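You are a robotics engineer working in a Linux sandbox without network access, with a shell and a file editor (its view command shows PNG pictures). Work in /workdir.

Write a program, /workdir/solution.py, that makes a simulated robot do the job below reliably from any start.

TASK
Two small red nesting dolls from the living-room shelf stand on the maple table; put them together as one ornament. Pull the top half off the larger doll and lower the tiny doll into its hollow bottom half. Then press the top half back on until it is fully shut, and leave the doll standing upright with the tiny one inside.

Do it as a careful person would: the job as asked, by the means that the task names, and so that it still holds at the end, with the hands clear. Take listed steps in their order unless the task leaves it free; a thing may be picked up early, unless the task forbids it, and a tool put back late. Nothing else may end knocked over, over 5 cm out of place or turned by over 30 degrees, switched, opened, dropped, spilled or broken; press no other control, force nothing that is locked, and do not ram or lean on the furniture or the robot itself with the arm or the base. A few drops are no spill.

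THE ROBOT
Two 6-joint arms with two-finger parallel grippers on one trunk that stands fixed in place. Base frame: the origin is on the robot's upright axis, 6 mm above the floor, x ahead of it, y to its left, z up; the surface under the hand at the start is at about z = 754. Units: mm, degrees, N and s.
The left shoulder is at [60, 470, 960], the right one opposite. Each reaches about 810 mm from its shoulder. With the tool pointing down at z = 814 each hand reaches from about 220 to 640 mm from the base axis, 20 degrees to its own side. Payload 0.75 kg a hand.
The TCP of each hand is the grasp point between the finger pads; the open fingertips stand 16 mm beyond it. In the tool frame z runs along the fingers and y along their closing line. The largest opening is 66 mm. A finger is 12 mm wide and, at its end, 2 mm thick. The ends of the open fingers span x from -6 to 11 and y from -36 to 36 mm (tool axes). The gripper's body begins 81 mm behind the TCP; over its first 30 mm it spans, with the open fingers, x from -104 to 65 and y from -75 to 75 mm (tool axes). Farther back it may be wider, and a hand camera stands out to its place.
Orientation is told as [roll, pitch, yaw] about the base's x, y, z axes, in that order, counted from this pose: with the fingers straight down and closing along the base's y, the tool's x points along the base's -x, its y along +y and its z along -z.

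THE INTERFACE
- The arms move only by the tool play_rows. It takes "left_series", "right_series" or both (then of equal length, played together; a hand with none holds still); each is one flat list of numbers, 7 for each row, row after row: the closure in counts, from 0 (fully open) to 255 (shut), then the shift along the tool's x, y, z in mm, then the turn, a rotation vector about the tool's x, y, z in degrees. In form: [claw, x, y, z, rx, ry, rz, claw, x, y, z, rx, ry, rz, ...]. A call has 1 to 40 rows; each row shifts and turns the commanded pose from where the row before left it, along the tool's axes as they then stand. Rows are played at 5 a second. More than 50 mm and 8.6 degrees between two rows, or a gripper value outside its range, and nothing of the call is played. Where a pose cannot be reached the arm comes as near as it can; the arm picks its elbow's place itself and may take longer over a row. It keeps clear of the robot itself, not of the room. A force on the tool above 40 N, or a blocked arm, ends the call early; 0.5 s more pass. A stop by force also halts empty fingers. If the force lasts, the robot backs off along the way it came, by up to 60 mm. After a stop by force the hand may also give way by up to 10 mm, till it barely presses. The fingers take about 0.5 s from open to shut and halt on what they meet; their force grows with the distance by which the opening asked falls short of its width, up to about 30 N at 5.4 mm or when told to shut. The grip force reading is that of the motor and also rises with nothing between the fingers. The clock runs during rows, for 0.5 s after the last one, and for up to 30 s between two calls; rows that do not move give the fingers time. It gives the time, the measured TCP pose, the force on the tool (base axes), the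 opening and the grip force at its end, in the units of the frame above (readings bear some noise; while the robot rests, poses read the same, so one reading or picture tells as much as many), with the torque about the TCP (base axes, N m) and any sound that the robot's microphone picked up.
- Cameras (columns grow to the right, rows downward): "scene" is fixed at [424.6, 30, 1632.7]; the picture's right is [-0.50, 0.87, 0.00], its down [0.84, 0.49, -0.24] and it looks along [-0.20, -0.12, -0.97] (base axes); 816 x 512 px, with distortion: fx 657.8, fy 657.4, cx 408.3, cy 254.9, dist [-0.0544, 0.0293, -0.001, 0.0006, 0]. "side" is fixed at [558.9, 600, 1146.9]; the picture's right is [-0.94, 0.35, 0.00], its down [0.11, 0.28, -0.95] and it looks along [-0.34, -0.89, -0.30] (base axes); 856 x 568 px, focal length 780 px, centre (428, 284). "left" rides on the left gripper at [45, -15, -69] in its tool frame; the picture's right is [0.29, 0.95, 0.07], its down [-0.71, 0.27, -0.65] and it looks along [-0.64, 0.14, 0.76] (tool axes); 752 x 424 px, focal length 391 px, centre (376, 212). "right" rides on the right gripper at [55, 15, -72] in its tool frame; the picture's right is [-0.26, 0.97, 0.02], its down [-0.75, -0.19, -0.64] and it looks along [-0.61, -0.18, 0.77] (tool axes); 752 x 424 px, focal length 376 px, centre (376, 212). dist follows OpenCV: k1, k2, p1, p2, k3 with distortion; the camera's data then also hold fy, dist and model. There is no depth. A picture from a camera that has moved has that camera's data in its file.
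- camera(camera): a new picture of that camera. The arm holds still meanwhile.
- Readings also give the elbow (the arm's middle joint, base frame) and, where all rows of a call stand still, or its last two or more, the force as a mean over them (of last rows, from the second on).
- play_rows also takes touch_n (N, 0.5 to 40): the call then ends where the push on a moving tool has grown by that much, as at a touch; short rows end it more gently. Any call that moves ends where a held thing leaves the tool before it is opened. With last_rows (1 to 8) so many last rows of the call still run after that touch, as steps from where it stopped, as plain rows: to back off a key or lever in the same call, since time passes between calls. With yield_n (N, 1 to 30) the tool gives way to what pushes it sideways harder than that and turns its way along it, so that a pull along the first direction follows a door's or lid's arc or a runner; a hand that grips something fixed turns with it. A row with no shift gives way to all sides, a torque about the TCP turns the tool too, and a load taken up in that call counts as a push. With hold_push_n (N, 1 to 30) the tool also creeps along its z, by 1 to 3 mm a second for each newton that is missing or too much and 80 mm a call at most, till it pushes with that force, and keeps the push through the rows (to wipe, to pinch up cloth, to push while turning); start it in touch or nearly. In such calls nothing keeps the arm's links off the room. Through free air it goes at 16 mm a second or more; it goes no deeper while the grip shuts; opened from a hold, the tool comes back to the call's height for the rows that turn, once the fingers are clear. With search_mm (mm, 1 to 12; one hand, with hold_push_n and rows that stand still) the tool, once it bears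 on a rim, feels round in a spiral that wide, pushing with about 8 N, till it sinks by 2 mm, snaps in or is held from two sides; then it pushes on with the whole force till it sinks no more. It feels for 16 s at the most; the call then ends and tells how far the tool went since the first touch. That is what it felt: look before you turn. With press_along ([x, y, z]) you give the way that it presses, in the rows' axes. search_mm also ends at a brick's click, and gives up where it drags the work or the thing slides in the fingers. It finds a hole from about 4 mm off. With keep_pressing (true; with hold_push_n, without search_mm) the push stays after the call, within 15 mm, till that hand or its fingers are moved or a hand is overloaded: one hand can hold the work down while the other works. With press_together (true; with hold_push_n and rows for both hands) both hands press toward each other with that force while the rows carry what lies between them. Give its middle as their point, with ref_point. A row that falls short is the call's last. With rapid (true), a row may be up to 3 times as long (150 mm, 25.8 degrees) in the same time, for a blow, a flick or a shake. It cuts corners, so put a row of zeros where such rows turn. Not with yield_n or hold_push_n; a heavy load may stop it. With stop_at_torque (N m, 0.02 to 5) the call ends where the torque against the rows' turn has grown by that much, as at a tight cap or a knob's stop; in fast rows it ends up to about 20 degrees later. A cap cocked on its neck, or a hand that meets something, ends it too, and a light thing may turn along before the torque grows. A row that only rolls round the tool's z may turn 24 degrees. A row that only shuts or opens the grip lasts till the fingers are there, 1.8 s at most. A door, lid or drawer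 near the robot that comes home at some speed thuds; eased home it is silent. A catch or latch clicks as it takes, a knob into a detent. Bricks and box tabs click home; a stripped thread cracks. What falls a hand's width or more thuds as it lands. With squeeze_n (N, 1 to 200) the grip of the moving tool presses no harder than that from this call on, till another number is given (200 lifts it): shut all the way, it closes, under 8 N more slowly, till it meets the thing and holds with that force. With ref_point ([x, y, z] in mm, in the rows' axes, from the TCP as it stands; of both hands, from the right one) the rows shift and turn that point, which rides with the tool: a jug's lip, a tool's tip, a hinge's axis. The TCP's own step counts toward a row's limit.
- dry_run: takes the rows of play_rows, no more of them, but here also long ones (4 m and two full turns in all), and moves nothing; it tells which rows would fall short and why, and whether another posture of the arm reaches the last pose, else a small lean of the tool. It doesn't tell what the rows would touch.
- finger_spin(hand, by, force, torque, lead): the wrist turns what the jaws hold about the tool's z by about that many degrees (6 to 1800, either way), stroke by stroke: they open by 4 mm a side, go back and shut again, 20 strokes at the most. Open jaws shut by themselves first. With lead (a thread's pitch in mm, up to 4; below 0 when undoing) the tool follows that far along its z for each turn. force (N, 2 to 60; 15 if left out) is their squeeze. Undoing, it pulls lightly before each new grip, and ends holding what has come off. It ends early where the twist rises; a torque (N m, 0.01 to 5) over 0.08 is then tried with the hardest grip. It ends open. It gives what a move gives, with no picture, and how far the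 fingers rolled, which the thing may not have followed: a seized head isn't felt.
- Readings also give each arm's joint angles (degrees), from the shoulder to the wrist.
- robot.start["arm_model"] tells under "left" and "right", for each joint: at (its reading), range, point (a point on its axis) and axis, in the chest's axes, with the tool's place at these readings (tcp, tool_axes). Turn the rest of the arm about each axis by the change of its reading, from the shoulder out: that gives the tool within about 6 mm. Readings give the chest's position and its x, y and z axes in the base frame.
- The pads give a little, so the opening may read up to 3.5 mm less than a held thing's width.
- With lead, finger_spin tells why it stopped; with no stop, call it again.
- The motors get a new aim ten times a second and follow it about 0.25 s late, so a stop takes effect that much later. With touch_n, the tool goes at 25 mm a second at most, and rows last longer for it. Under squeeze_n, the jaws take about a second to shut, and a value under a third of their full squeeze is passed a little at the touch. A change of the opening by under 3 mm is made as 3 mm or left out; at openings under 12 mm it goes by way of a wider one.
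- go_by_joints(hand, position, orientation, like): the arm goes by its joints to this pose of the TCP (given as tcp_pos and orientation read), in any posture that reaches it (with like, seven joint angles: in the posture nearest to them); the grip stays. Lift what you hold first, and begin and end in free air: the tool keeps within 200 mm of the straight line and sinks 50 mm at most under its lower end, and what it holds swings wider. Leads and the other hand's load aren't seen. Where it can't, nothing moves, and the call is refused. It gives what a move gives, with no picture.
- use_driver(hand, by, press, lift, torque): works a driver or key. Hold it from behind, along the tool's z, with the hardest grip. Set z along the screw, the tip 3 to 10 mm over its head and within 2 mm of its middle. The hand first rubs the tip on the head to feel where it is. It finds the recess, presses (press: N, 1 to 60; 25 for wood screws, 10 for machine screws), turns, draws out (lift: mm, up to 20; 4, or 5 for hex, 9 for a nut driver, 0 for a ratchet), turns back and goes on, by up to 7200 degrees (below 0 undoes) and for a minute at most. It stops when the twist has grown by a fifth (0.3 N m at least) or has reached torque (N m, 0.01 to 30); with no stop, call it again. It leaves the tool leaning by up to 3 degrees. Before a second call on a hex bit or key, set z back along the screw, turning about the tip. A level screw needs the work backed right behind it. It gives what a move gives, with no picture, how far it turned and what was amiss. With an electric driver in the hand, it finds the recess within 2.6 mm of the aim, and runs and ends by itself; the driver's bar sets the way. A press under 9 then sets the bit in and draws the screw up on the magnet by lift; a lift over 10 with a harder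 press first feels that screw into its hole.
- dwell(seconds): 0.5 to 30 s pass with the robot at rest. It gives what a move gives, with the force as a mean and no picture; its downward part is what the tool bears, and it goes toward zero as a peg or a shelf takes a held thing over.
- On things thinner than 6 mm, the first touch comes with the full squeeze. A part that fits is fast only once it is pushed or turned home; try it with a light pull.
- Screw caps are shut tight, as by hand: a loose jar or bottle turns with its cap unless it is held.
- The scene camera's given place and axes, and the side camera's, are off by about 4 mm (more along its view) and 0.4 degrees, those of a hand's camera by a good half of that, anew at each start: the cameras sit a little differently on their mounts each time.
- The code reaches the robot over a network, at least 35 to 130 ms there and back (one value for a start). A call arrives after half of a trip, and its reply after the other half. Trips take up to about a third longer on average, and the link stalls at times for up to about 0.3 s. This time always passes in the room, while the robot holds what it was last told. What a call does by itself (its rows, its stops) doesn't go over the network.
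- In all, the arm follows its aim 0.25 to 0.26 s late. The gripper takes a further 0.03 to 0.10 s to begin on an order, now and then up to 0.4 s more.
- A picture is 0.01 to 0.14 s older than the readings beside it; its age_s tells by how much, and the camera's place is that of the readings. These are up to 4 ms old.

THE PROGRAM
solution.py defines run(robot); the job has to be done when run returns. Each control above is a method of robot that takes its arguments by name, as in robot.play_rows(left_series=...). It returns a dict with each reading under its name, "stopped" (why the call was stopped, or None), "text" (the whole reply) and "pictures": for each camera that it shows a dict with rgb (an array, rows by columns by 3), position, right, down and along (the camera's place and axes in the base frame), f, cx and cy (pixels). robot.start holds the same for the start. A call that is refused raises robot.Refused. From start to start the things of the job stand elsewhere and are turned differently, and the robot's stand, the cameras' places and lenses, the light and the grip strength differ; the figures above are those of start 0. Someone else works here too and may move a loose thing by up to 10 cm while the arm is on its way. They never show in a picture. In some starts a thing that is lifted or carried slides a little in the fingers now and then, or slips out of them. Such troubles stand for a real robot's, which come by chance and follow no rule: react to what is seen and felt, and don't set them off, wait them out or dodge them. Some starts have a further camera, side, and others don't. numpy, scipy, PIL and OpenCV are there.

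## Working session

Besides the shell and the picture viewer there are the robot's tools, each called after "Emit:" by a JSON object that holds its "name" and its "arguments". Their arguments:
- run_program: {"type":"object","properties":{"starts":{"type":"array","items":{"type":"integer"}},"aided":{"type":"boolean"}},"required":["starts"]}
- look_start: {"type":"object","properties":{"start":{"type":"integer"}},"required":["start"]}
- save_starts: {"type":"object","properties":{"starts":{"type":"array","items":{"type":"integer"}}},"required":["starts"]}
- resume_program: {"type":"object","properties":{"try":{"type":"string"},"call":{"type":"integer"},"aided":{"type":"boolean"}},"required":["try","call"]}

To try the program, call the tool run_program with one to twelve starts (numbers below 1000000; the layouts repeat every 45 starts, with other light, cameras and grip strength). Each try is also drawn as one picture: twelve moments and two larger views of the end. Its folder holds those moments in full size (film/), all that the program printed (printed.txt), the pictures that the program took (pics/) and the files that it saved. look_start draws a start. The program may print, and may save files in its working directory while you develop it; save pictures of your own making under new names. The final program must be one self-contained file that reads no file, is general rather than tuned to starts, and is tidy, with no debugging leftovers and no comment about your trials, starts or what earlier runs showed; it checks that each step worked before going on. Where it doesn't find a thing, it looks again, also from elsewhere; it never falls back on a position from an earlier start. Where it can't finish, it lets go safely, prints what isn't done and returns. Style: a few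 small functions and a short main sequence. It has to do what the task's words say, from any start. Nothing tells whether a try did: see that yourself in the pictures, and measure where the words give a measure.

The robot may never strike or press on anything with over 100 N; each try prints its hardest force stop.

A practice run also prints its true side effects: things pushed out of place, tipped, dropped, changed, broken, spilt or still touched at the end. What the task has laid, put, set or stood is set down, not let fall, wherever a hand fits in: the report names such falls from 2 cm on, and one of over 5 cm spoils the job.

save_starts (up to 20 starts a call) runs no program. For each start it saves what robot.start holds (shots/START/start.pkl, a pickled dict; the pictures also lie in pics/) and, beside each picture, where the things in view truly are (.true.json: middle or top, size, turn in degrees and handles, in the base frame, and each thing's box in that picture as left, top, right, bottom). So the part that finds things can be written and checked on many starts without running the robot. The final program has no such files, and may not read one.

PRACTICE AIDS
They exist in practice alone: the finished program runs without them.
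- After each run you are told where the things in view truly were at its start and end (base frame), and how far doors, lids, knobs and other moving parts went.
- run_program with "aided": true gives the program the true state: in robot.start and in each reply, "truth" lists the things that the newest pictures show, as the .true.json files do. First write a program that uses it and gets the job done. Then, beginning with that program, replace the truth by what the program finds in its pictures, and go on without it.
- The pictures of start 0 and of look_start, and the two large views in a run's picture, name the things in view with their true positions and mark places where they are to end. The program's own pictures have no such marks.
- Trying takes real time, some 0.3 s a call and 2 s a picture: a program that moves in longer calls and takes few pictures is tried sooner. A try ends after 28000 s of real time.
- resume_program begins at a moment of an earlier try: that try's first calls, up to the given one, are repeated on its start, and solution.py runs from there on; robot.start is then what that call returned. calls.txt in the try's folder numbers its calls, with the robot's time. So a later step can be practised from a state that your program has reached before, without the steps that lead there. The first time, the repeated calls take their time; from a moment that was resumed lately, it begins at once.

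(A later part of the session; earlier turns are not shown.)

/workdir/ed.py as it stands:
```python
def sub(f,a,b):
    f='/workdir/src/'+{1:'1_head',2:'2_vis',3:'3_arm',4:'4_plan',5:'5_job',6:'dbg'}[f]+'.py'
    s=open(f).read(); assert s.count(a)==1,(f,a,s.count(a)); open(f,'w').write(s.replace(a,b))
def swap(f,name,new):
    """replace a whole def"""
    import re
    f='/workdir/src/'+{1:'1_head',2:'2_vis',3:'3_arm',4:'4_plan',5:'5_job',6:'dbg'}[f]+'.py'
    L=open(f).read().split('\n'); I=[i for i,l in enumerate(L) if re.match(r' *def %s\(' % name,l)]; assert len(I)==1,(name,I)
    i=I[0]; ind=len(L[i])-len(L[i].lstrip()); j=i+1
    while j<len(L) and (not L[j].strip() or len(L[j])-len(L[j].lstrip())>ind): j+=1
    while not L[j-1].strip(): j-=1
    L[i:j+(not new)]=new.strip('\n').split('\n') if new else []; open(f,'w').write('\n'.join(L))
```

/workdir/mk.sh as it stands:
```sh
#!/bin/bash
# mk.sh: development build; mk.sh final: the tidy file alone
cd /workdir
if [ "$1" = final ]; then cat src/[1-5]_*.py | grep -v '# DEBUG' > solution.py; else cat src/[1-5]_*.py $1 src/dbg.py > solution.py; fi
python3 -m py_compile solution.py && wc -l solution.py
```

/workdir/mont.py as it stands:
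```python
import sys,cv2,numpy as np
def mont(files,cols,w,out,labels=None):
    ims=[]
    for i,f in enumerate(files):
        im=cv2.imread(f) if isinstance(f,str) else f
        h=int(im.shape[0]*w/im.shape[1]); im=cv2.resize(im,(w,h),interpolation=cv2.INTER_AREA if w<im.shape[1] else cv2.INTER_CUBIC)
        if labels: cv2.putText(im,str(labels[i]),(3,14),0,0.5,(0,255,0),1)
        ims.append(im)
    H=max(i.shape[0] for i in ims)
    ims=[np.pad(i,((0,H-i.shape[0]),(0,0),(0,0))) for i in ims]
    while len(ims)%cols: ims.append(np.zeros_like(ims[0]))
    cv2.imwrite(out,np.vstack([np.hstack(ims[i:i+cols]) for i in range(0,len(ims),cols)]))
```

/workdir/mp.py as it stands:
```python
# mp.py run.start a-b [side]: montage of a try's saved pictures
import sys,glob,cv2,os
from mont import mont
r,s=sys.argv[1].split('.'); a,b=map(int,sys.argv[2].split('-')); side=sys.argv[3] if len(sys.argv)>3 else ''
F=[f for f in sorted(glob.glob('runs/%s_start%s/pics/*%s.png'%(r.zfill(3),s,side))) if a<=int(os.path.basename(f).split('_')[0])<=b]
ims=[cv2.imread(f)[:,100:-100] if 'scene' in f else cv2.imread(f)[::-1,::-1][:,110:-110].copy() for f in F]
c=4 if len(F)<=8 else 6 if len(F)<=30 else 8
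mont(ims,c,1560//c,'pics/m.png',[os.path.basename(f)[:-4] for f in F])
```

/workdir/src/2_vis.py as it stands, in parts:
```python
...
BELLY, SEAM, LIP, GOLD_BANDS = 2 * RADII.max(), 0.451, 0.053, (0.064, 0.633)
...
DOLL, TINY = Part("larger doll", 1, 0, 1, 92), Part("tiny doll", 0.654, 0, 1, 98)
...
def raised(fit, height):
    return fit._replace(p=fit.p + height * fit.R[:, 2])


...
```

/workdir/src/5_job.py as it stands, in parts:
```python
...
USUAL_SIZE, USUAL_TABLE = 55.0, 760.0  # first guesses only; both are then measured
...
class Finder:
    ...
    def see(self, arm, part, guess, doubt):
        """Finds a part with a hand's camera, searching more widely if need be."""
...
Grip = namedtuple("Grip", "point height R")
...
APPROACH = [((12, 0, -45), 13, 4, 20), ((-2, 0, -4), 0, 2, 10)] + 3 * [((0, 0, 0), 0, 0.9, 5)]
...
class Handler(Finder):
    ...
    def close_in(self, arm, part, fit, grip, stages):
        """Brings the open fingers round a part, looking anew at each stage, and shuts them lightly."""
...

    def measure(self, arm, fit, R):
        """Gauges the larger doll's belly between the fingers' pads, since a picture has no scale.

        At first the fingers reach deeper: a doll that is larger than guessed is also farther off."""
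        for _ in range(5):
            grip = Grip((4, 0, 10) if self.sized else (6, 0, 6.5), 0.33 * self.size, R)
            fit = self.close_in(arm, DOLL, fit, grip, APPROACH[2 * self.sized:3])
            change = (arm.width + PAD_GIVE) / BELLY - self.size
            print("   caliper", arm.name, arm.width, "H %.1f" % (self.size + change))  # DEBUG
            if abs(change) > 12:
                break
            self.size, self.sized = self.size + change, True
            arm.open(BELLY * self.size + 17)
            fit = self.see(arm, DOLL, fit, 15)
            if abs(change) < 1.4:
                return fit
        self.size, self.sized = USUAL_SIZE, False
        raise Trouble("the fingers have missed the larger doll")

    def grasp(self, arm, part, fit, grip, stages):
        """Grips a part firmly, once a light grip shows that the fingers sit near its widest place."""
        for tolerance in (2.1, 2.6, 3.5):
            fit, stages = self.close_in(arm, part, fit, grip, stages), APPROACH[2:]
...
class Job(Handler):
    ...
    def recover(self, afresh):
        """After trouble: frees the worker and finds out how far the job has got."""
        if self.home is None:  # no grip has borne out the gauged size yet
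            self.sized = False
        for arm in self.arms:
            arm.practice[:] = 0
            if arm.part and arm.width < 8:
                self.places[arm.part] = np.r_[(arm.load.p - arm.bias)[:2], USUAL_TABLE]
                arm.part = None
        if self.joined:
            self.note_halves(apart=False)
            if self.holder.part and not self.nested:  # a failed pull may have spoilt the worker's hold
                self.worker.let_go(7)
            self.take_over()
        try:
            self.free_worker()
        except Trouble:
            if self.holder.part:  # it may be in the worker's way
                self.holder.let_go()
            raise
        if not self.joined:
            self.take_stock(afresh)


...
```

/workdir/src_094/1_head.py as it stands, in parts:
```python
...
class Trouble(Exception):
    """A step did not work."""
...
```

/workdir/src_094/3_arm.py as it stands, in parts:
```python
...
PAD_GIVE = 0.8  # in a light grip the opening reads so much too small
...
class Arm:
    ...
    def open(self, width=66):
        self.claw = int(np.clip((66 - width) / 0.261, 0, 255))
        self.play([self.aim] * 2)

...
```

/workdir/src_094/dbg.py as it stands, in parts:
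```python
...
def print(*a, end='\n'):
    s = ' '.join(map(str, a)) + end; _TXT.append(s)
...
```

Emit:
{"name": "run_program", "arguments": {"starts": [221,222,223,224,225,226,227,228,229,230,244,251], "aided": true}}

```text
start 221: the program ran to its end; ended at 274 s after 223 calls; force stops 0; side effects: none; picture: runs/099_start221/film.png
truly, at the start (base frame, mm): second smallest nesting doll middle [500.0, -28.0, 776.0], turned 92.0 degrees; smallest nesting doll middle [504.0, -209.0, 780.0], turned -12.0 degrees; top of the second smallest nesting doll middle [500.0, -28.0, 802.0], turned 92.0 degrees; poetry book middle [623.0, -300.0, 796.0], turned 35.0 degrees; travel book middle [623.0, -301.0, 775.0], turned 48.0 degrees; tumbler middle [670.0, 273.0, 809.0], turned 125.0 degrees
truly, at the end (base frame, mm): second smallest nesting doll middle [500.0, -29.0, 776.0], turned 93.0 degrees; smallest nesting doll middle [499.0, -29.0, 784.0], turned 54.0 degrees; top of the second smallest nesting doll middle [500.0, -29.0, 802.0], turned 95.0 degrees; poetry book middle [623.0, -300.0, 796.0], turned 35.0 degrees; travel book middle [623.0, -301.0, 775.0], turned 48.0 degrees; tumbler middle [670.0, 273.0, 809.0], turned 125.0 degrees; mug middle [679.0, 395.0, 810.0], turned 141.0 degrees
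pop 63.6; Trouble: the right camera does not show the tiny doll where it should be; snap 240.6; Done: the doll stands shut, with the tiny one inside.

start 222: the program ran to its end; ended at 210 s after 190 calls; force stops 0; side effects: none; picture: runs/099_start222/film.png
truly, at the start (base frame, mm): second smallest nesting doll middle [473.0, 44.0, 777.0], turned 70.0 degrees; smallest nesting doll middle [341.0, 25.0, 781.0], turned -109.0 degrees; top of the second smallest nesting doll middle [473.0, 44.0, 802.0], turned 70.0 degrees; poetry book middle [615.0, -314.0, 796.0], turned 32.0 degrees; travel book middle [615.0, -314.0, 775.0], turned 45.0 degrees
truly, at the end (base frame, mm): second smallest nesting doll middle [471.0, 44.0, 777.0], turned 62.0 degrees; smallest nesting doll middle [469.0, 45.0, 784.0], turned -120.0 degrees; top of the second smallest nesting doll middle [471.0, 44.0, 802.0], turned 70.0 degrees; poetry book middle [615.0, -314.0, 796.0], turned 32.0 degrees; travel book middle [615.0, -314.0, 775.0], turned 45.0 degrees; tumbler middle [648.0, 382.0, 809.0], turned 144.0 degrees
pop 68.7; snap 179.4; Done: the doll stands shut, with the tiny one inside.

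start 223: the program ran to its end; ended at 223 s after 184 calls; force stops 0; side effects: none; picture: runs/099_start223/film.png
truly, at the start (base frame, mm): second smallest nesting doll middle [445.0, 18.0, 769.0], turned 88.0 degrees; smallest nesting doll middle [485.0, -66.0, 773.0], turned 37.0 degrees; top of the second smallest nesting doll middle [445.0, 18.0, 794.0], turned 88.0 degrees; tea timer middle [674.0, 206.0, 819.0], turned 39.0 degrees; tumbler middle [618.0, 355.0, 802.0], turned 99.0 degrees
truly, at the end (base frame, mm): second smallest nesting doll middle [444.0, 12.0, 769.0], turned 77.0 degrees; smallest nesting doll middle [445.0, 13.0, 777.0], turned 47.0 degrees; top of the second smallest nesting doll middle [444.0, 12.0, 794.0], turned 77.0 degrees; poetry book middle [628.0, -328.0, 789.0], turned 63.0 degrees; tumbler middle [618.0, 355.0, 802.0], turned 99.0 degrees; travel book middle [628.0, -328.0, 768.0], turned 76.0 degrees; tea timer middle [674.0, 206.0, 819.0], turned 39.0 degrees; mug middle [635.0, 455.0, 804.0], turned -161.0 degrees
pop 76.1; snap 192.7; Done: the doll stands shut, with the tiny one inside.

start 224: the program ran to its end; ended at 237 s after 182 calls; force stops 0; side effects: none; picture: runs/099_start224/film.png
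truly, at the start (base frame, mm): second smallest nesting doll middle [476.0, 67.0, 766.0], turned 108.0 degrees; smallest nesting doll middle [497.0, -44.0, 770.0], turned 145.0 degrees; top of the second smallest nesting doll middle [476.0, 67.0, 791.0], turned 108.0 degrees; poetry book middle [618.0, -273.0, 785.0], turned 83.0 degrees; travel book middle [618.0, -273.0, 764.0], turned 96.0 degrees; tumbler middle [600.0, 348.0, 798.0], turned 114.0 degrees
truly, at the end (base frame, mm): second smallest nesting doll middle [476.0, 67.0, 766.0], turned 107.0 degrees; smallest nesting doll middle [477.0, 67.0, 773.0], turned 144.0 degrees; top of the second smallest nesting doll middle [476.0, 67.0, 791.0], turned 107.0 degrees; tumbler middle [600.0, 348.0, 798.0], turned 114.0 degrees; poetry book middle [618.0, -273.0, 785.0], turned 83.0 degrees; travel book middle [618.0, -273.0, 764.0], turned 96.0 degrees; tea timer middle [702.0, 238.0, 815.0], turned 49.0 degrees
pop 67.0; snap 205.2; Done: the doll stands shut, with the tiny one inside.

start 225: the program ran to its end; ended at 250 s after 217 calls; force stops 0; side effects: none; picture: runs/099_start225/film.png
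truly, at the start (base frame, mm): second smallest nesting doll middle [480.0, -5.0, 769.0], turned 69.0 degrees; smallest nesting doll middle [337.0, -116.0, 774.0], turned 68.0 degrees; top of the second smallest nesting doll middle [480.0, -5.0, 797.0], turned 69.0 degrees; poetry book middle [628.0, -302.0, 787.0], turned 65.0 degrees; tumbler middle [672.0, 242.0, 800.0], turned 128.0 degrees
truly, at the end (base frame, mm): second smallest nesting doll middle [478.0, -7.0, 769.0], turned 69.0 degrees; smallest nesting doll middle [477.0, -7.0, 778.0], turned 23.0 degrees; top of the second smallest nesting doll middle [478.0, -7.0, 797.0], turned 71.0 degrees; poetry book middle [628.0, -302.0, 787.0], turned 65.0 degrees; travel book middle [628.0, -303.0, 766.0], turned 77.0 degrees; tumbler middle [672.0, 242.0, 800.0], turned 128.0 degrees
pop 71.4; Done: the doll stands shut, with the tiny one inside.

start 226: the program ran to its end; ended at 586 s after 439 calls; force stops 0; side effects: none; picture: runs/099_start226/film.png
truly, at the start (base frame, mm): second smallest nesting doll middle [508.0, -58.0, 773.0], turned 72.0 degrees; smallest nesting doll middle [468.0, -21.0, 777.0], turned -59.0 degrees; top of the second smallest nesting doll middle [508.0, -58.0, 798.0], turned 72.0 degrees
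truly, at the end (base frame, mm): second smallest nesting doll middle [514.0, -53.0, 773.0], turned 68.0 degrees; smallest nesting doll middle [512.0, -54.0, 781.0], turned -142.0 degrees; top of the second smallest nesting doll middle [514.0, -53.0, 798.0], turned 74.0 degrees; poetry book middle [613.0, -391.0, 794.0], turned 46.0 degrees; travel book middle [613.0, -391.0, 773.0], turned 59.0 degrees
pop 99.3; snap 100.3; pop 103.6; Trouble: the tiny doll had fallen over; Trouble: the tiny doll had fallen over; snap 555.0; Done: the doll stands shut, with the tiny one inside.

start 227: the program ran to its end; ended at 241 s after 207 calls; force stops 0; side effects: none; picture: runs/099_start227/film.png
truly, at the start (base frame, mm): second smallest nesting doll middle [408.0, 71.0, 772.0], turned 102.0 degrees; smallest nesting doll middle [292.0, -84.0, 777.0], turned 177.0 degrees; top of the second smallest nesting doll middle [408.0, 71.0, 800.0], turned 102.0 degrees; poetry book middle [551.0, -196.0, 791.0], turned 114.0 degrees; travel book middle [551.0, -196.0, 770.0], turned 127.0 degrees; tumbler middle [496.0, 428.0, 804.0], turned 148.0 degrees; tea timer middle [654.0, 300.0, 820.0], turned 82.0 degrees
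truly, at the end (base frame, mm): second smallest nesting doll middle [405.0, 69.0, 772.0], turned 95.0 degrees; smallest nesting doll middle [405.0, 67.0, 781.0], turned 176.0 degrees; top of the second smallest nesting doll middle [405.0, 69.0, 800.0], turned 101.0 degrees; tumbler middle [496.0, 428.0, 804.0], turned 148.0 degrees; poetry book middle [551.0, -196.0, 791.0], turned 114.0 degrees; travel book middle [551.0, -196.0, 770.0], turned 127.0 degrees; tea timer middle [654.0, 300.0, 820.0], turned 82.0 degrees; mug middle [590.0, 479.0, 805.0], turned -112.0 degrees; napkin middle [580.0, -515.0, 759.0], its own corners [[688.0, -609.0, 758.0], [688.0, -603.0, 759.0], [680.0, -605.0, 760.0], [677.0, -608.0, 762.0]], 26% lying open
pop 67.7; snap 207.5; Done: the doll stands shut, with the tiny one inside.

start 228: the program ran to its end; ended at 358 s after 304 calls; force stops 0; side effects: none; picture: runs/099_start228/film.png
truly, at the start (base frame, mm): second smallest nesting doll middle [439.0, 79.0, 765.0], turned 104.0 degrees; smallest nesting doll middle [330.0, 89.0, 769.0], turned -172.0 degrees; top of the second smallest nesting doll middle [439.0, 79.0, 791.0], turned 104.0 degrees; tumbler middle [527.0, 443.0, 797.0], turned 49.0 degrees; tea timer middle [674.0, 345.0, 814.0], turned 103.0 degrees; mug middle [542.0, 555.0, 799.0], turned -173.0 degrees; sugar bowl lid middle [759.0, 416.0, 827.0], turned 135.0 degrees
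truly, at the end (base frame, mm): second smallest nesting doll middle [437.0, 78.0, 765.0], turned 92.0 degrees; smallest nesting doll middle [439.0, 76.0, 773.0], turned -161.0 degrees; top of the second smallest nesting doll middle [437.0, 78.0, 791.0], turned 106.0 degrees; tumbler middle [527.0, 443.0, 797.0], turned 49.0 degrees; poetry book middle [625.0, -229.0, 784.0], turned 37.0 degrees; travel book middle [625.0, -229.0, 763.0], turned 50.0 degrees; tea timer middle [674.0, 345.0, 814.0], turned 103.0 degrees; mug middle [542.0, 555.0, 799.0], turned -173.0 degrees
pop 60.9; Trouble: stopped in row 6 (left hand): the held thing left the tool; Trouble: stopped in row 7 (left hand): the held thing left the tool; snap 328.1; Done: the doll stands shut, with the tiny one inside.

start 229: the program ran to its end; ended at 301 s after 239 calls; force stops 0; side effects: none; picture: runs/099_start229/film.png
truly, at the start (base frame, mm): second smallest nesting doll middle [442.0, 8.0, 766.0], turned 79.0 degrees; smallest nesting doll middle [458.0, -85.0, 770.0], turned -151.0 degrees; top of the second smallest nesting doll middle [442.0, 8.0, 791.0], turned 79.0 degrees; poetry book middle [620.0, -387.0, 785.0], turned 89.0 degrees; travel book middle [620.0, -387.0, 764.0], turned 102.0 degrees
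truly, at the end (base frame, mm): second smallest nesting doll middle [443.0, -3.0, 766.0], turned 70.0 degrees; smallest nesting doll middle [443.0, -2.0, 774.0], turned -141.0 degrees; top of the second smallest nesting doll middle [443.0, -3.0, 791.0], turned 67.0 degrees; poetry book middle [620.0, -387.0, 785.0], turned 89.0 degrees; travel book middle [620.0, -387.0, 764.0], turned 102.0 degrees; tumbler middle [660.0, 329.0, 798.0], turned 32.0 degrees; tea timer middle [671.0, 129.0, 815.0], turned 90.0 degrees
pop 60.4; Trouble: the fingers have gripped the seam; snap 73.7; pop 145.4; snap 269.1; Done: the doll stands shut, with the tiny one inside.

start 230: the program ran to its end; ended at 224 s after 181 calls; force stops 0; side effects: none; picture: runs/099_start230/film.png
truly, at the start (base frame, mm): second smallest nesting doll middle [446.0, 92.0, 780.0], turned 103.0 degrees; smallest nesting doll middle [366.0, 51.0, 785.0], turned 51.0 degrees; top of the second smallest nesting doll middle [446.0, 92.0, 808.0], turned 103.0 degrees; tea timer middle [637.0, 326.0, 828.0], turned 46.0 degrees; poetry book middle [632.0, -234.0, 798.0], turned 49.0 degrees; tumbler middle [628.0, 419.0, 811.0], turned 40.0 degrees; travel book middle [632.0, -234.0, 777.0], turned 62.0 degrees
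truly, at the end (base frame, mm): second smallest nesting doll middle [445.0, 93.0, 780.0], turned 102.0 degrees; smallest nesting doll middle [444.0, 94.0, 789.0], turned 40.0 degrees; top of the second smallest nesting doll middle [445.0, 93.0, 808.0], turned 102.0 degrees; tea timer middle [637.0, 326.0, 828.0], turned 46.0 degrees; poetry book middle [632.0, -234.0, 798.0], turned 49.0 degrees; travel book middle [632.0, -234.0, 777.0], turned 62.0 degrees; tumbler middle [628.0, 419.0, 811.0], turned 40.0 degrees; mug middle [581.0, 539.0, 813.0], turned -163.0 degrees
pop 64.4; snap 192.5; Done: the doll stands shut, with the tiny one inside.

start 244: the program ran to its end; ended at 256 s after 211 calls; force stops 0; side effects: none; picture: runs/099_start244/film.png
truly, at the start (base frame, mm): second smallest nesting doll middle [440.0, 101.0, 773.0], turned 69.0 degrees; smallest nesting doll middle [382.0, -66.0, 778.0], turned -86.0 degrees; top of the second smallest nesting doll middle [440.0, 101.0, 801.0], turned 69.0 degrees; poetry book middle [620.0, -250.0, 791.0], turned 68.0 degrees; tea timer middle [640.0, 259.0, 821.0], turned 50.0 degrees; travel book middle [620.0, -250.0, 770.0], turned 81.0 degrees; tumbler middle [567.0, 438.0, 804.0], turned 109.0 degrees
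truly, at the end (base frame, mm): second smallest nesting doll middle [438.0, 98.0, 773.0], turned 70.0 degrees; smallest nesting doll middle [437.0, 98.0, 782.0], turned -81.0 degrees; top of the second smallest nesting doll middle [438.0, 98.0, 801.0], turned 68.0 degrees; tumbler middle [567.0, 438.0, 804.0], turned 109.0 degrees; poetry book middle [620.0, -250.0, 791.0], turned 68.0 degrees; tea timer middle [640.0, 259.0, 821.0], turned 50.0 degrees; travel book middle [620.0, -250.0, 770.0], turned 81.0 degrees; napkin middle [588.0, -497.0, 760.0], its own corners [[694.0, -593.0, 759.0], [694.0, -587.0, 760.0], [687.0, -589.0, 761.0], [684.0, -592.0, 762.0]], 26% lying open
pop 78.8; snap 225.7; Done: the doll stands shut, with the tiny one inside.

start 251: the program ran to its end; ended at 216 s after 184 calls; force stops 0; side effects: none; picture: runs/099_start251/film.png
truly, at the start (base frame, mm): second smallest nesting doll middle [441.0, 52.0, 781.0], turned 101.0 degrees; smallest nesting doll middle [361.0, -56.0, 785.0], turned 129.0 degrees; top of the second smallest nesting doll middle [441.0, 52.0, 805.0], turned 101.0 degrees; tumbler middle [582.0, 333.0, 814.0], turned 37.0 degrees; tea timer middle [681.0, 191.0, 830.0], turned 132.0 degrees; mug middle [580.0, 509.0, 815.0], turned 169.0 degrees; teaspoon middle [700.0, 373.0, 775.0], turned 125.0 degrees
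truly, at the end (base frame, mm): second smallest nesting doll middle [446.0, 49.0, 781.0], turned 104.0 degrees; smallest nesting doll middle [446.0, 50.0, 788.0], turned 133.0 degrees; top of the second smallest nesting doll middle [446.0, 49.0, 805.0], turned 101.0 degrees; tumbler middle [582.0, 333.0, 814.0], turned 37.0 degrees; mug middle [580.0, 509.0, 815.0], turned 169.0 degrees; poetry book middle [671.0, -287.0, 801.0], turned 72.0 degrees; travel book middle [672.0, -287.0, 780.0], turned 85.0 degrees; tea timer middle [681.0, 191.0, 830.0], turned 132.0 degrees; mug middle [523.0, 614.0, 815.0], turned -155.0 degrees
pop 79.0; snap 186.5; Done: the doll stands shut, with the tiny one inside.
```

```bash
cd /workdir && for s in 221 222 223 224 225 226 227 228 229 230 244 251; do echo -n "$s:"; ./L 99.$s | grep caliper | awk '{printf " %s",$5}'; echo -n " | "; done; echo; ./L 99.226 | grep -v '^ H \[' | head -40 | cut -c1-130; grep -n 'pic ' runs/099_start226/log.txt | awk '{k=$0; sub(/.*sma/,"",k); sub(/top.*/,"",k); if(k!=p) print $0; p=k}' | head -8 | cut -c1-130
```

```text
221: 53.7 | 222: 52.1 53.7 53.7 | 223: 47.4 51.4 52.1 | 224: 51.6 52.6 | 225: 59.4 59.4 | 226: 47.9 51.2 51.9 | 227: 57.3 57.7 | 228: 54.7 | 229: 52.3 53.3 | 230: 59.4 59.4 | 244: 58.9 59.4 | 251: 50.7 51.6 | 
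 > find tiny doll larger doll
 survey [506 -58 23 0] [463 -20 15 0] tin [463 -19] lar [506 -57]
 plan 7.3 left [506.5 -57.8 760.0] -75 90
 > take left larger doll [506.5 -57.8 760.0] -75
 caliper left 26.7 H 47.9
 caliper left 28.6 H 51.2
 caliper left 29.0 H 51.9
 light larger doll -2.5
 light larger doll -1.1
 took H 51.9 w 27.3 bias [3.8 -1.8 -6.8]
 > take right larger doll [506.5 -57.8 760.0] 90
 HEARD pop 99.3
 light larger doll 0.8
 HEARD snap 100.3
 took H 51.9 w 27.7 bias [-3.7 7.2 -9.0]
 > pull
 HEARD pop 103.6
 survey [407 -52 13 1] tin [406 -51]
 > set_down [551.5 20.1 760.0] -75
 > carry [555.3 18.3 753.2] -75 48
 > find tiny doll
 survey [552 20 23 0] [407 -52 13 1] tin [406 -52] top [552 19]
 > take left tiny doll [406.9 -52.1 760.0] -80
 > stand_up tiny doll
 lying 8.0 right 0 42 azimuth 4.827206132411698
 light tiny doll -1.1
Trouble: the tiny doll had fallen over
 > recover
 > find tiny doll
 survey [553 20 23 0] [353 -106 13 1] top [552 19]
 survey [553 20 23 0] [353 -107 13 2] tin [353 -106] top [552 19]
 > take left tiny doll [353.2 -106.6 760.0] -40
 > stand_up tiny doll
 lying 0.0 right 0 126 azimuth -23.030528422784162
 light tiny doll -0.6
 > set_down [354.3 -102.3 760.0] 0
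 > carry [350.5 -95.1 751.0] 0 48
Trouble: the tiny doll had fallen over
 > recover
 > find tiny doll
1:      . pic 0 
2:      . pic 1 
4:      . pic 2 sec[508, -58, 773]/0 sma[468, -21, 777]/0 top[508, -58, 798]/0
14:      . pic 4 sec[508, -58, 773]/0 sma[405, -54, 769]/98 top[508, -58, 798]/0
220:      . pic 33 sec[512, -55, 773]/0 sma[352, -106, 769]/98 top[561, 20, 775]/0
344:      . pic 46 sec[512, -55, 773]/0 sma[348, -108, 805]/12 top[561, 20, 775]/0
369:      . pic 47 sec[512, -55, 773]/0 sma[352, -104, 777]/0 top[561, 20, 775]/0
425:      . pic 55 sec[512, -55, 773]/0 sma[490, 19, 810]/1 top[561, 20, 775]/0
```

```bash
cd /workdir && ./L 99.226 '' 20 | cut -c1-140; for r in $(ls -d runs/0[6-9]*_start{1,46,91,136,181,316,3016}); do echo $r $(grep -m1 ' plan' $r/log.txt 2>/dev/null) $(grep -c 'fallen' $r/printed.txt); done; ls runs/099_start226/pics | grep png | head -8; python3 mp.py 99.226 1-14; cat runs/099_start226/pics/000_left.json
```

```text
 . pic 0 
 . pic 1 
 > find tiny doll larger doll
 . pic 2 sec[508,-58,773]/0 sma[468,-21,777]/0 top[508,-58,798]/0
 survey [506 -58 23 0] [463 -20 15 0] tin [463 -19] lar [506 -57]
 plan 7.3 left [506.5 -57.8 760.0] -75 90
 > take left larger doll [506.5 -57.8 760.0] -75
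 . l 2.2 [337.6 110.3 1048.9] w 65.9 F [2 -3 2]
 . l 6.8 [486.8 18.5 857.6] w 65.9 F [-16 14 1]
 . pic 3 sec[508,-58,773]/0 sma[468,-21,777]/0 top[508,-58,798]/0
 . fit larger doll 0.76 [512.4 -66.1 740.1] moved [5.9 -8.3 -19.9] tilt [1.9 -0.0] H 55.0
 . l 8.5 [487.1 18.1 857.7] w 48.9 F [-20 18 1]
 . l 11.4 [502.8 -37.1 797.9] w 48.9 F [-15 13 4]
 . pic 4 sec[508,-58,773]/0 sma[405,-54,769]/98 top[508,-58,798]/0
 . fit larger doll 0.85 [510.8 -64.0 748.5] moved [-1.6 2.1 8.4] tilt [1.9 -0.2] H 55.0
 . l 14.1 [509.9 -63.3 779.0] w 48.9 F [3 -2 5]
 . pic 5 sec[508,-58,773]/0 sma[405,-54,769]/98 top[508,-58,798]/0
 . fit larger doll 0.84 [508.0 -65.2 751.5] moved [-2.8 -1.1 3.1] tilt [1.9 0.0] H 55.0
 . l 15.5 [507.3 -66.4 778.5] w 48.9 F [4 -3 -1]
 . l 16.5 [507.7 -65.6 779.6] w 48.9 F [-13 11 0]
runs/079_start136 plan 6.4 left [519.2 -54.3 760.0] -70 95 0
runs/082_start181 plan 5.4 left [505.9 -54.7 760.0] -75 90 0
runs/092_start316 1
runs/093_start316 plan 7.3 left [518.1 -65.3 760.0] -70 95 0
runs/098_start3016 plan 10.7 right [400.0 0.0 760.0] 85 -80 0
runs/098_start46 plan 10.6 right [400.0 0.0 760.0] 85 -80 0
000_left.png
000_right.png
000_scene.png
000_side.png
001_scene.png
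005_left.png
008_left.png
011_left.png
{"position": [283.2, 89.6, 1122.0], "right": [-0.3127, 0.9482, -0.0558], "down": [0.7533, 0.2834, 0.5935], "along": [0.5785, 0.1436, -0.8029], "f": 347.9, "cx": 376.0, "cy": 212.0, "age_s": 0.055}ls: cannot access 'runs/0[6-9]*_start1': No such file or directory
ls: cannot access 'runs/0[6-9]*_start91': No such file or directory
```

View /workdir/pics/m.png

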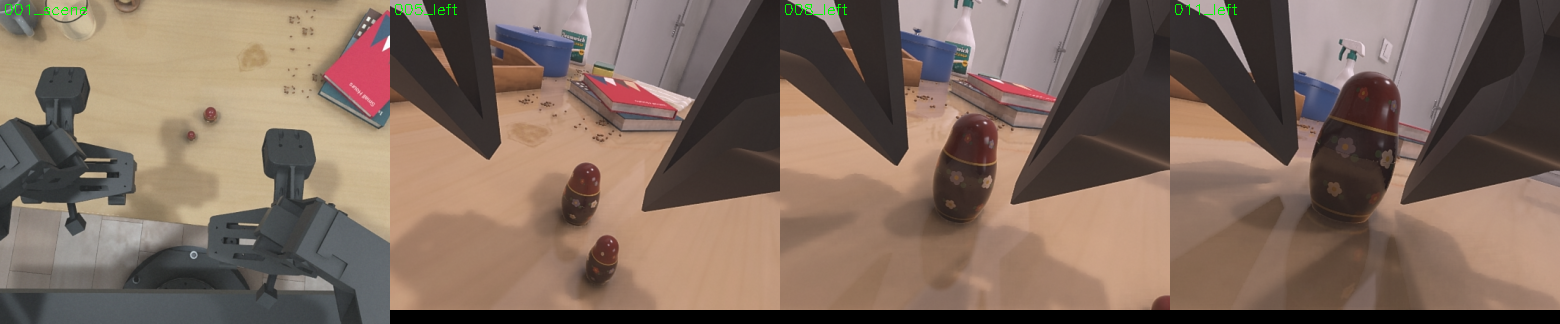

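```bash
cd /workdir && python3 - <<'E'
from ed import *
sub(5,'''        At first the fingers reach deeper: a doll that is larger than guessed is also farther off."""
''','''        At first the fingers come in higher and reach deeper: a doll that is smaller than guessed
        stands higher than it seems, and one that is larger stands farther off."""
        fit = raised(fit, 10)
''')
E
./mk.sh
```

```text
1498 solution.py
```

Emit:
{"name": "run_program", "arguments": {"starts": [226,271,91,181,258,289], "aided": true}}

```text
start 226: the program ran to its end; ended at 294 s after 233 calls; force stops 0; side effects: none; picture: runs/100_start226/film.png
truly, at the start (base frame, mm): second smallest nesting doll middle [508.0, -58.0, 773.0], turned 72.0 degrees; smallest nesting doll middle [468.0, -21.0, 777.0], turned -59.0 degrees; top of the second smallest nesting doll middle [508.0, -58.0, 798.0], turned 72.0 degrees
truly, at the end (base frame, mm): second smallest nesting doll middle [514.0, -76.0, 773.0], turned 70.0 degrees; smallest nesting doll middle [512.0, -76.0, 781.0], turned -55.0 degrees; top of the second smallest nesting doll middle [514.0, -76.0, 798.0], turned 71.0 degrees; poetry book middle [613.0, -391.0, 794.0], turned 46.0 degrees; travel book middle [613.0, -391.0, 773.0], turned 59.0 degrees
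Trouble: stopped in row 1 (left hand): the held thing left the tool; pop 131.2; snap 261.5; Done: the doll stands shut, with the tiny one inside.

start 271: the program ran to its end; ended at 237 s after 201 calls; force stops 0; side effects: none; picture: runs/100_start271/film.png
truly, at the start (base frame, mm): second smallest nesting doll middle [508.0, -58.0, 773.0], turned 72.0 degrees; smallest nesting doll middle [468.0, -21.0, 777.0], turned -59.0 degrees; top of the second smallest nesting doll middle [508.0, -58.0, 798.0], turned 72.0 degrees
truly, at the end (base frame, mm): second smallest nesting doll middle [507.0, -55.0, 773.0], turned 68.0 degrees; smallest nesting doll middle [506.0, -54.0, 781.0], turned -55.0 degrees; top of the second smallest nesting doll middle [507.0, -55.0, 798.0], turned 71.0 degrees; poetry book middle [613.0, -391.0, 794.0], turned 46.0 degrees; travel book middle [613.0, -391.0, 773.0], turned 59.0 degrees
pop 67.3; snap 205.8; Done: the doll stands shut, with the tiny one inside.

start 91: the program ran to its end; ended at 255 s after 206 calls; force stops 0; side effects: none; picture: runs/100_start91/film.png
truly, at the start (base frame, mm): second smallest nesting doll middle [508.0, -58.0, 773.0], turned 72.0 degrees; smallest nesting doll middle [468.0, -21.0, 777.0], turned -59.0 degrees; top of the second smallest nesting doll middle [508.0, -58.0, 798.0], turned 72.0 degrees; poetry book middle [613.0, -391.0, 794.0], turned 46.0 degrees; travel book middle [613.0, -391.0, 773.0], turned 59.0 degrees
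truly, at the end (base frame, mm): second smallest nesting doll middle [509.0, -49.0, 773.0], turned 71.0 degrees; smallest nesting doll middle [509.0, -48.0, 781.0], turned -61.0 degrees; top of the second smallest nesting doll middle [509.0, -49.0, 798.0], turned 76.0 degrees; poetry book middle [613.0, -391.0, 794.0], turned 46.0 degrees; travel book middle [613.0, -391.0, 773.0], turned 59.0 degrees
pop 103.0; snap 208.5; Done: the doll stands shut, with the tiny one inside.

start 181: the program ran to its end; ended at 253 s after 223 calls; force stops 0; side effects: none; picture: runs/100_start181/film.png
truly, at the start (base frame, mm): second smallest nesting doll middle [508.0, -58.0, 773.0], turned 72.0 degrees; smallest nesting doll middle [468.0, -21.0, 777.0], turned -59.0 degrees; top of the second smallest nesting doll middle [508.0, -58.0, 798.0], turned 72.0 degrees; tumbler middle [706.0, 216.0, 807.0], turned 50.0 degrees
truly, at the end (base frame, mm): second smallest nesting doll middle [508.0, -55.0, 773.0], turned 73.0 degrees; smallest nesting doll middle [509.0, -56.0, 781.0], turned -44.0 degrees; top of the second smallest nesting doll middle [508.0, -55.0, 798.0], turned 78.0 degrees; poetry book middle [613.0, -391.0, 794.0], turned 46.0 degrees; travel book middle [613.0, -391.0, 773.0], turned 59.0 degrees
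pop 79.6; snap 222.5; Done: the doll stands shut, with the tiny one inside.

start 258: the program ran to its end; ended at 534 s after 355 calls; force stops 0; side effects: none; picture: runs/100_start258/film.png
truly, at the start (base frame, mm): second smallest nesting doll middle [573.0, -672.0, 778.0], turned 48.0 degrees; smallest nesting doll middle [570.0, -616.0, 782.0], turned 149.0 degrees; top of the second smallest nesting doll middle [573.0, -672.0, 806.0], turned 48.0 degrees
truly, at the end (base frame, mm): second smallest nesting doll middle [578.0, -683.0, 778.0], turned 48.0 degrees; smallest nesting doll middle [579.0, -684.0, 787.0], turned -130.0 degrees
pop 55.9; Trouble: stopped in row 7 (right hand): the held thing left the tool; Trouble: the tiny doll had fallen over; Trouble: the tiny doll had fallen over; snap 514.3; Done: the doll stands shut, with the tiny one inside.

start 289: the program ran to its end; ended at 226 s after 184 calls; force stops 0; side effects: none; picture: runs/100_start289/film.png
truly, at the start (base frame, mm): second smallest nesting doll middle [440.0, 101.0, 773.0], turned 69.0 degrees; smallest nesting doll middle [382.0, -66.0, 778.0], turned -86.0 degrees; top of the second smallest nesting doll middle [440.0, 101.0, 801.0], turned 69.0 degrees; tea timer middle [640.0, 259.0, 821.0], turned 50.0 degrees; tumbler middle [567.0, 438.0, 804.0], turned 109.0 degrees; poetry book middle [620.0, -250.0, 791.0], turned 68.0 degrees; travel book middle [620.0, -250.0, 770.0], turned 81.0 degrees; mug middle [592.0, 551.0, 806.0], turned 154.0 degrees; sugar bowl lid middle [756.0, 383.0, 834.0], turned 87.0 degrees
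truly, at the end (base frame, mm): second smallest nesting doll middle [433.0, 99.0, 773.0], turned 69.0 degrees; smallest nesting doll middle [432.0, 99.0, 782.0], turned -86.0 degrees; top of the second smallest nesting doll middle [433.0, 99.0, 801.0], turned 67.0 degrees; tumbler middle [567.0, 438.0, 804.0], turned 109.0 degrees; poetry book middle [620.0, -250.0, 791.0], turned 68.0 degrees; tea timer middle [640.0, 259.0, 821.0], turned 50.0 degrees; travel book middle [620.0, -250.0, 770.0], turned 81.0 degrees; napkin middle [588.0, -497.0, 760.0], its own corners [[694.0, -593.0, 759.0], [694.0, -587.0, 760.0], [687.0, -589.0, 761.0], [684.0, -592.0, 762.0]], 26% lying open
pop 61.0; snap 196.3; Done: the doll stands shut, with the tiny one inside.
```

```bash
cd /workdir && ./L 100.226 '' 62 | cut -c1-135 | sed 's/ top\[.*//'; for s in 271 91 181 258 289; do echo -n "$s:"; ./L 100.$s | grep -E 'caliper| plan' | awk '{printf " %s",($1=="plan"?$3:$5)}'; echo -n " | "; done
```

```text
 . pic 0 
 . pic 1 
 > find tiny doll larger doll
 . pic 2 sec[508,-58,773]/0 sma[468,-21,777]/0
 survey [506 -58 23 0] [463 -20 15 0] tin [463 -19] lar [506 -57]
 plan 7.3 left [506.5 -57.8 760.0] -75 90
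 > take left larger doll [506.5 -57.8 760.0] -75
 . l 1.8 [337.6 110.3 1048.9] w 65.9 F [2 -3 2]
 . l 6.4 [487.4 17.9 857.5] w 65.9 F [-21 18 -1]
 . pic 3 sec[508,-58,773]/0 sma[468,-21,777]/0
 . fit larger doll 0.75 [512.4 -66.1 740.3] moved [6.0 -8.3 -19.7] tilt [1.6 -0.2] H 55.0
 . l 8.0 [487.5 17.8 857.4] w 48.9 F [-13 13 2]
 . l 10.6 [502.1 -37.1 807.6] w 48.9 F [-20 22 4]
 . pic 4 sec[508,-58,773]/0 sma[468,-21,777]/0
 . fit larger doll 0.86 [511.1 -64.0 747.5] moved [-1.4 2.4 -2.8] tilt [1.9 -0.2] H 55.0
 . l 13.3 [511.0 -63.0 777.6] w 48.9 F [6 -6 3]
 . pic 5 sec[508,-58,773]/0 sma[468,-21,777]/0
 . fit larger doll 0.82 [507.5 -64.9 751.6] moved [-3.6 -0.9 4.1] tilt [2.1 0.2] H 55.0
 . l 14.7 [506.9 -65.9 778.8] w 48.9 F [-13 12 1]
 . pic 6 sec[508,-58,773]/0 sma[468,-21,777]/0
 . fit larger doll 0.83 [508.1 -65.0 751.4] moved [0.6 -0.1 -0.2] tilt [2.0 0.1] H 55.0
 . l 17.9 [507.7 -67.6 781.7] w 25.8 F [3 -2 0]
 caliper left 25.8 H 46.3
 . l 19.2 [506.3 -67.5 781.0] w 43.9 F [-14 14 1]
 . pic 7 sec[509,-58,773]/0 sma[468,-21,777]/0
 . fit larger doll 0.79 [501.9 -51.1 758.0] moved [-6.2 13.9 6.6] tilt [1.9 0.1] H 46.3
 . l 20.5 [506.3 -67.5 781.0] w 43.9 F [-15 13 0]
 . l 22.1 [500.9 -47.6 783.3] w 43.9 F [21 -19 -10]
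 . pic 8 sec[509,-58,773]/0 sma[468,-21,777]/0
 . fit larger doll 0.88 [500.1 -49.9 758.1] moved [-1.8 1.2 0.1] tilt [2.0 0.1] H 46.3
 . l 25.2 [502.1 -45.7 783.1] w 0.0 F [0 0 0]
Trouble: stopped in row 1 (left hand): the held thing left the tool; the commanded pose is now the measured one
 > recover
 . r 26.2 [265.9 -117.1 1065.3] w 65.9 F [-4 -5 -4]
 . r 28.6 [266.3 -115.9 1100.0] w 65.9 F [-9 -15 -10]
 . r 30.5 [266.3 -115.8 1150.1] w 65.9 F [-10 -16 -15]
 . r 31.5 [266.1 -116.8 1151.7] w 65.9 F [4 5 3]
 . r 36.1 [298.9 -279.9 995.7] w 65.9 F [9 10 4]
 . pic 9 sec[515,-77,773]/0 sma[468,-21,777]/0
 . l 37.4 [502.2 -46.8 783.9] w 14.9 F [4 -5 0]
 . l 39.9 [498.4 -29.4 817.4] w 14.9 F [17 -16 -9]
 . l 41.7 [494.7 -12.7 860.7] w 14.9 F [18 -15 -8]
 . l 43.1 [492.9 -12.0 888.7] w 14.9 F [-2 1 -8]
 . l 47.7 [299.8 281.1 997.6] w 14.9 F [11 -10 2]
 > find tiny doll larger doll
 . pic 10 sec[515,-77,773]/0 sma[468,-21,777]/0
 survey [513 -76 24 0] [463 -20 15 0] tin [462 -19] lar [512 -76]
 plan 7.2 left [512.8 -76.1 760.0] -75 90
 > take left larger doll [512.8 -76.1 760.0] -75
 . l 50.4 [299.3 281.3 997.6] w 65.9 F [-3 2 -3]
 . l 54.8 [492.1 1.0 852.9] w 65.9 F [-21 20 0]
 . pic 11 sec[515,-77,773]/0 sma[468,-21,777]/0
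 . fit larger doll 0.77 [508.9 -58.7 765.6] moved [-3.9 17.4 5.6] tilt [1.8 -0.1] H 46.3
 . l 57.4 [491.8 -1.1 853.1] w 45.4 F [-6 6 3]
 . l 59.2 [500.2 -28.7 828.0] w 45.4 F [-7 7 4]
 . pic 12 sec[515,-77,773]/0 sma[468,-21,777]/0
 . fit larger doll 0.82 [508.5 -62.2 763.0] moved [-0.5 -3.2 -12.6] tilt [2.0 -0.1] H 46.3
 . l 61.8 [508.6 -59.7 786.1] w 45.4 F [-4 2 4]
 . l 62.8 [507.1 -60.8 785.9] w 45.4 F [16 -13 -10]
 . l 63.8 [507.0 -60.4 787.2] w 45.4 F [16 -16 -10]
 . l 64.8 [507.0 -61.6 791.1] w 45.4 F [-14 11 0]
 . pic 13 sec[515,-77,773]/0 sma[468,-21,777]/0
271: left 47.7 51.0 51.7 | 91: right 48.1 51.6 51.6 | 181: left 47.2 51.0 51.7 | 258: right 59.1 58.5 | 289: right 58.9 59.6 | 
```

```bash
cd /workdir && python3 - <<'E'
from ed import *
swap(5,'measure','''
    def measure(self, arm, fit, R):
        """Gauges the larger doll's belly between the fingers' pads, since a picture has no scale.

        At first the fingers come in higher and reach deeper: a doll that is smaller than guessed
        stands higher than it seems, and one that is larger stands farther off."""
        fit = raised(fit, 10)
        for _ in range(5):
            grip = Grip((4, 0, 10) if self.sized else (6, 0, 6.5), 0.33 * self.size, R)
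            fit = self.close_in(arm, DOLL, fit, grip, APPROACH[2 * self.sized:3])
            change = (arm.width + PAD_GIVE) / BELLY - self.size
            print("   caliper", arm.name, arm.width, "H %.1f" % (self.size + change))  # DEBUG
            if abs(change) > 14:
                break
            self.size += max(change, -3)  # fingers beside the widest place read far too little
            self.sized = True
            arm.open(BELLY * self.size + 17)
            fit = self.see(arm, DOLL, fit, 15)
            if abs(change) < 1.4:
                return fit
        raise Trouble("the fingers have missed the larger doll")
''')
sub(5,'''        if self.home is None:  # no grip has borne out the gauged size yet
            self.sized = False
''','''        if self.home is None:  # the fingers may have closed short of the doll: gauge it anew
            self.size, self.sized = USUAL_SIZE + 2, False
''')
E
./mk.sh
```

```text
1498 solution.py
```

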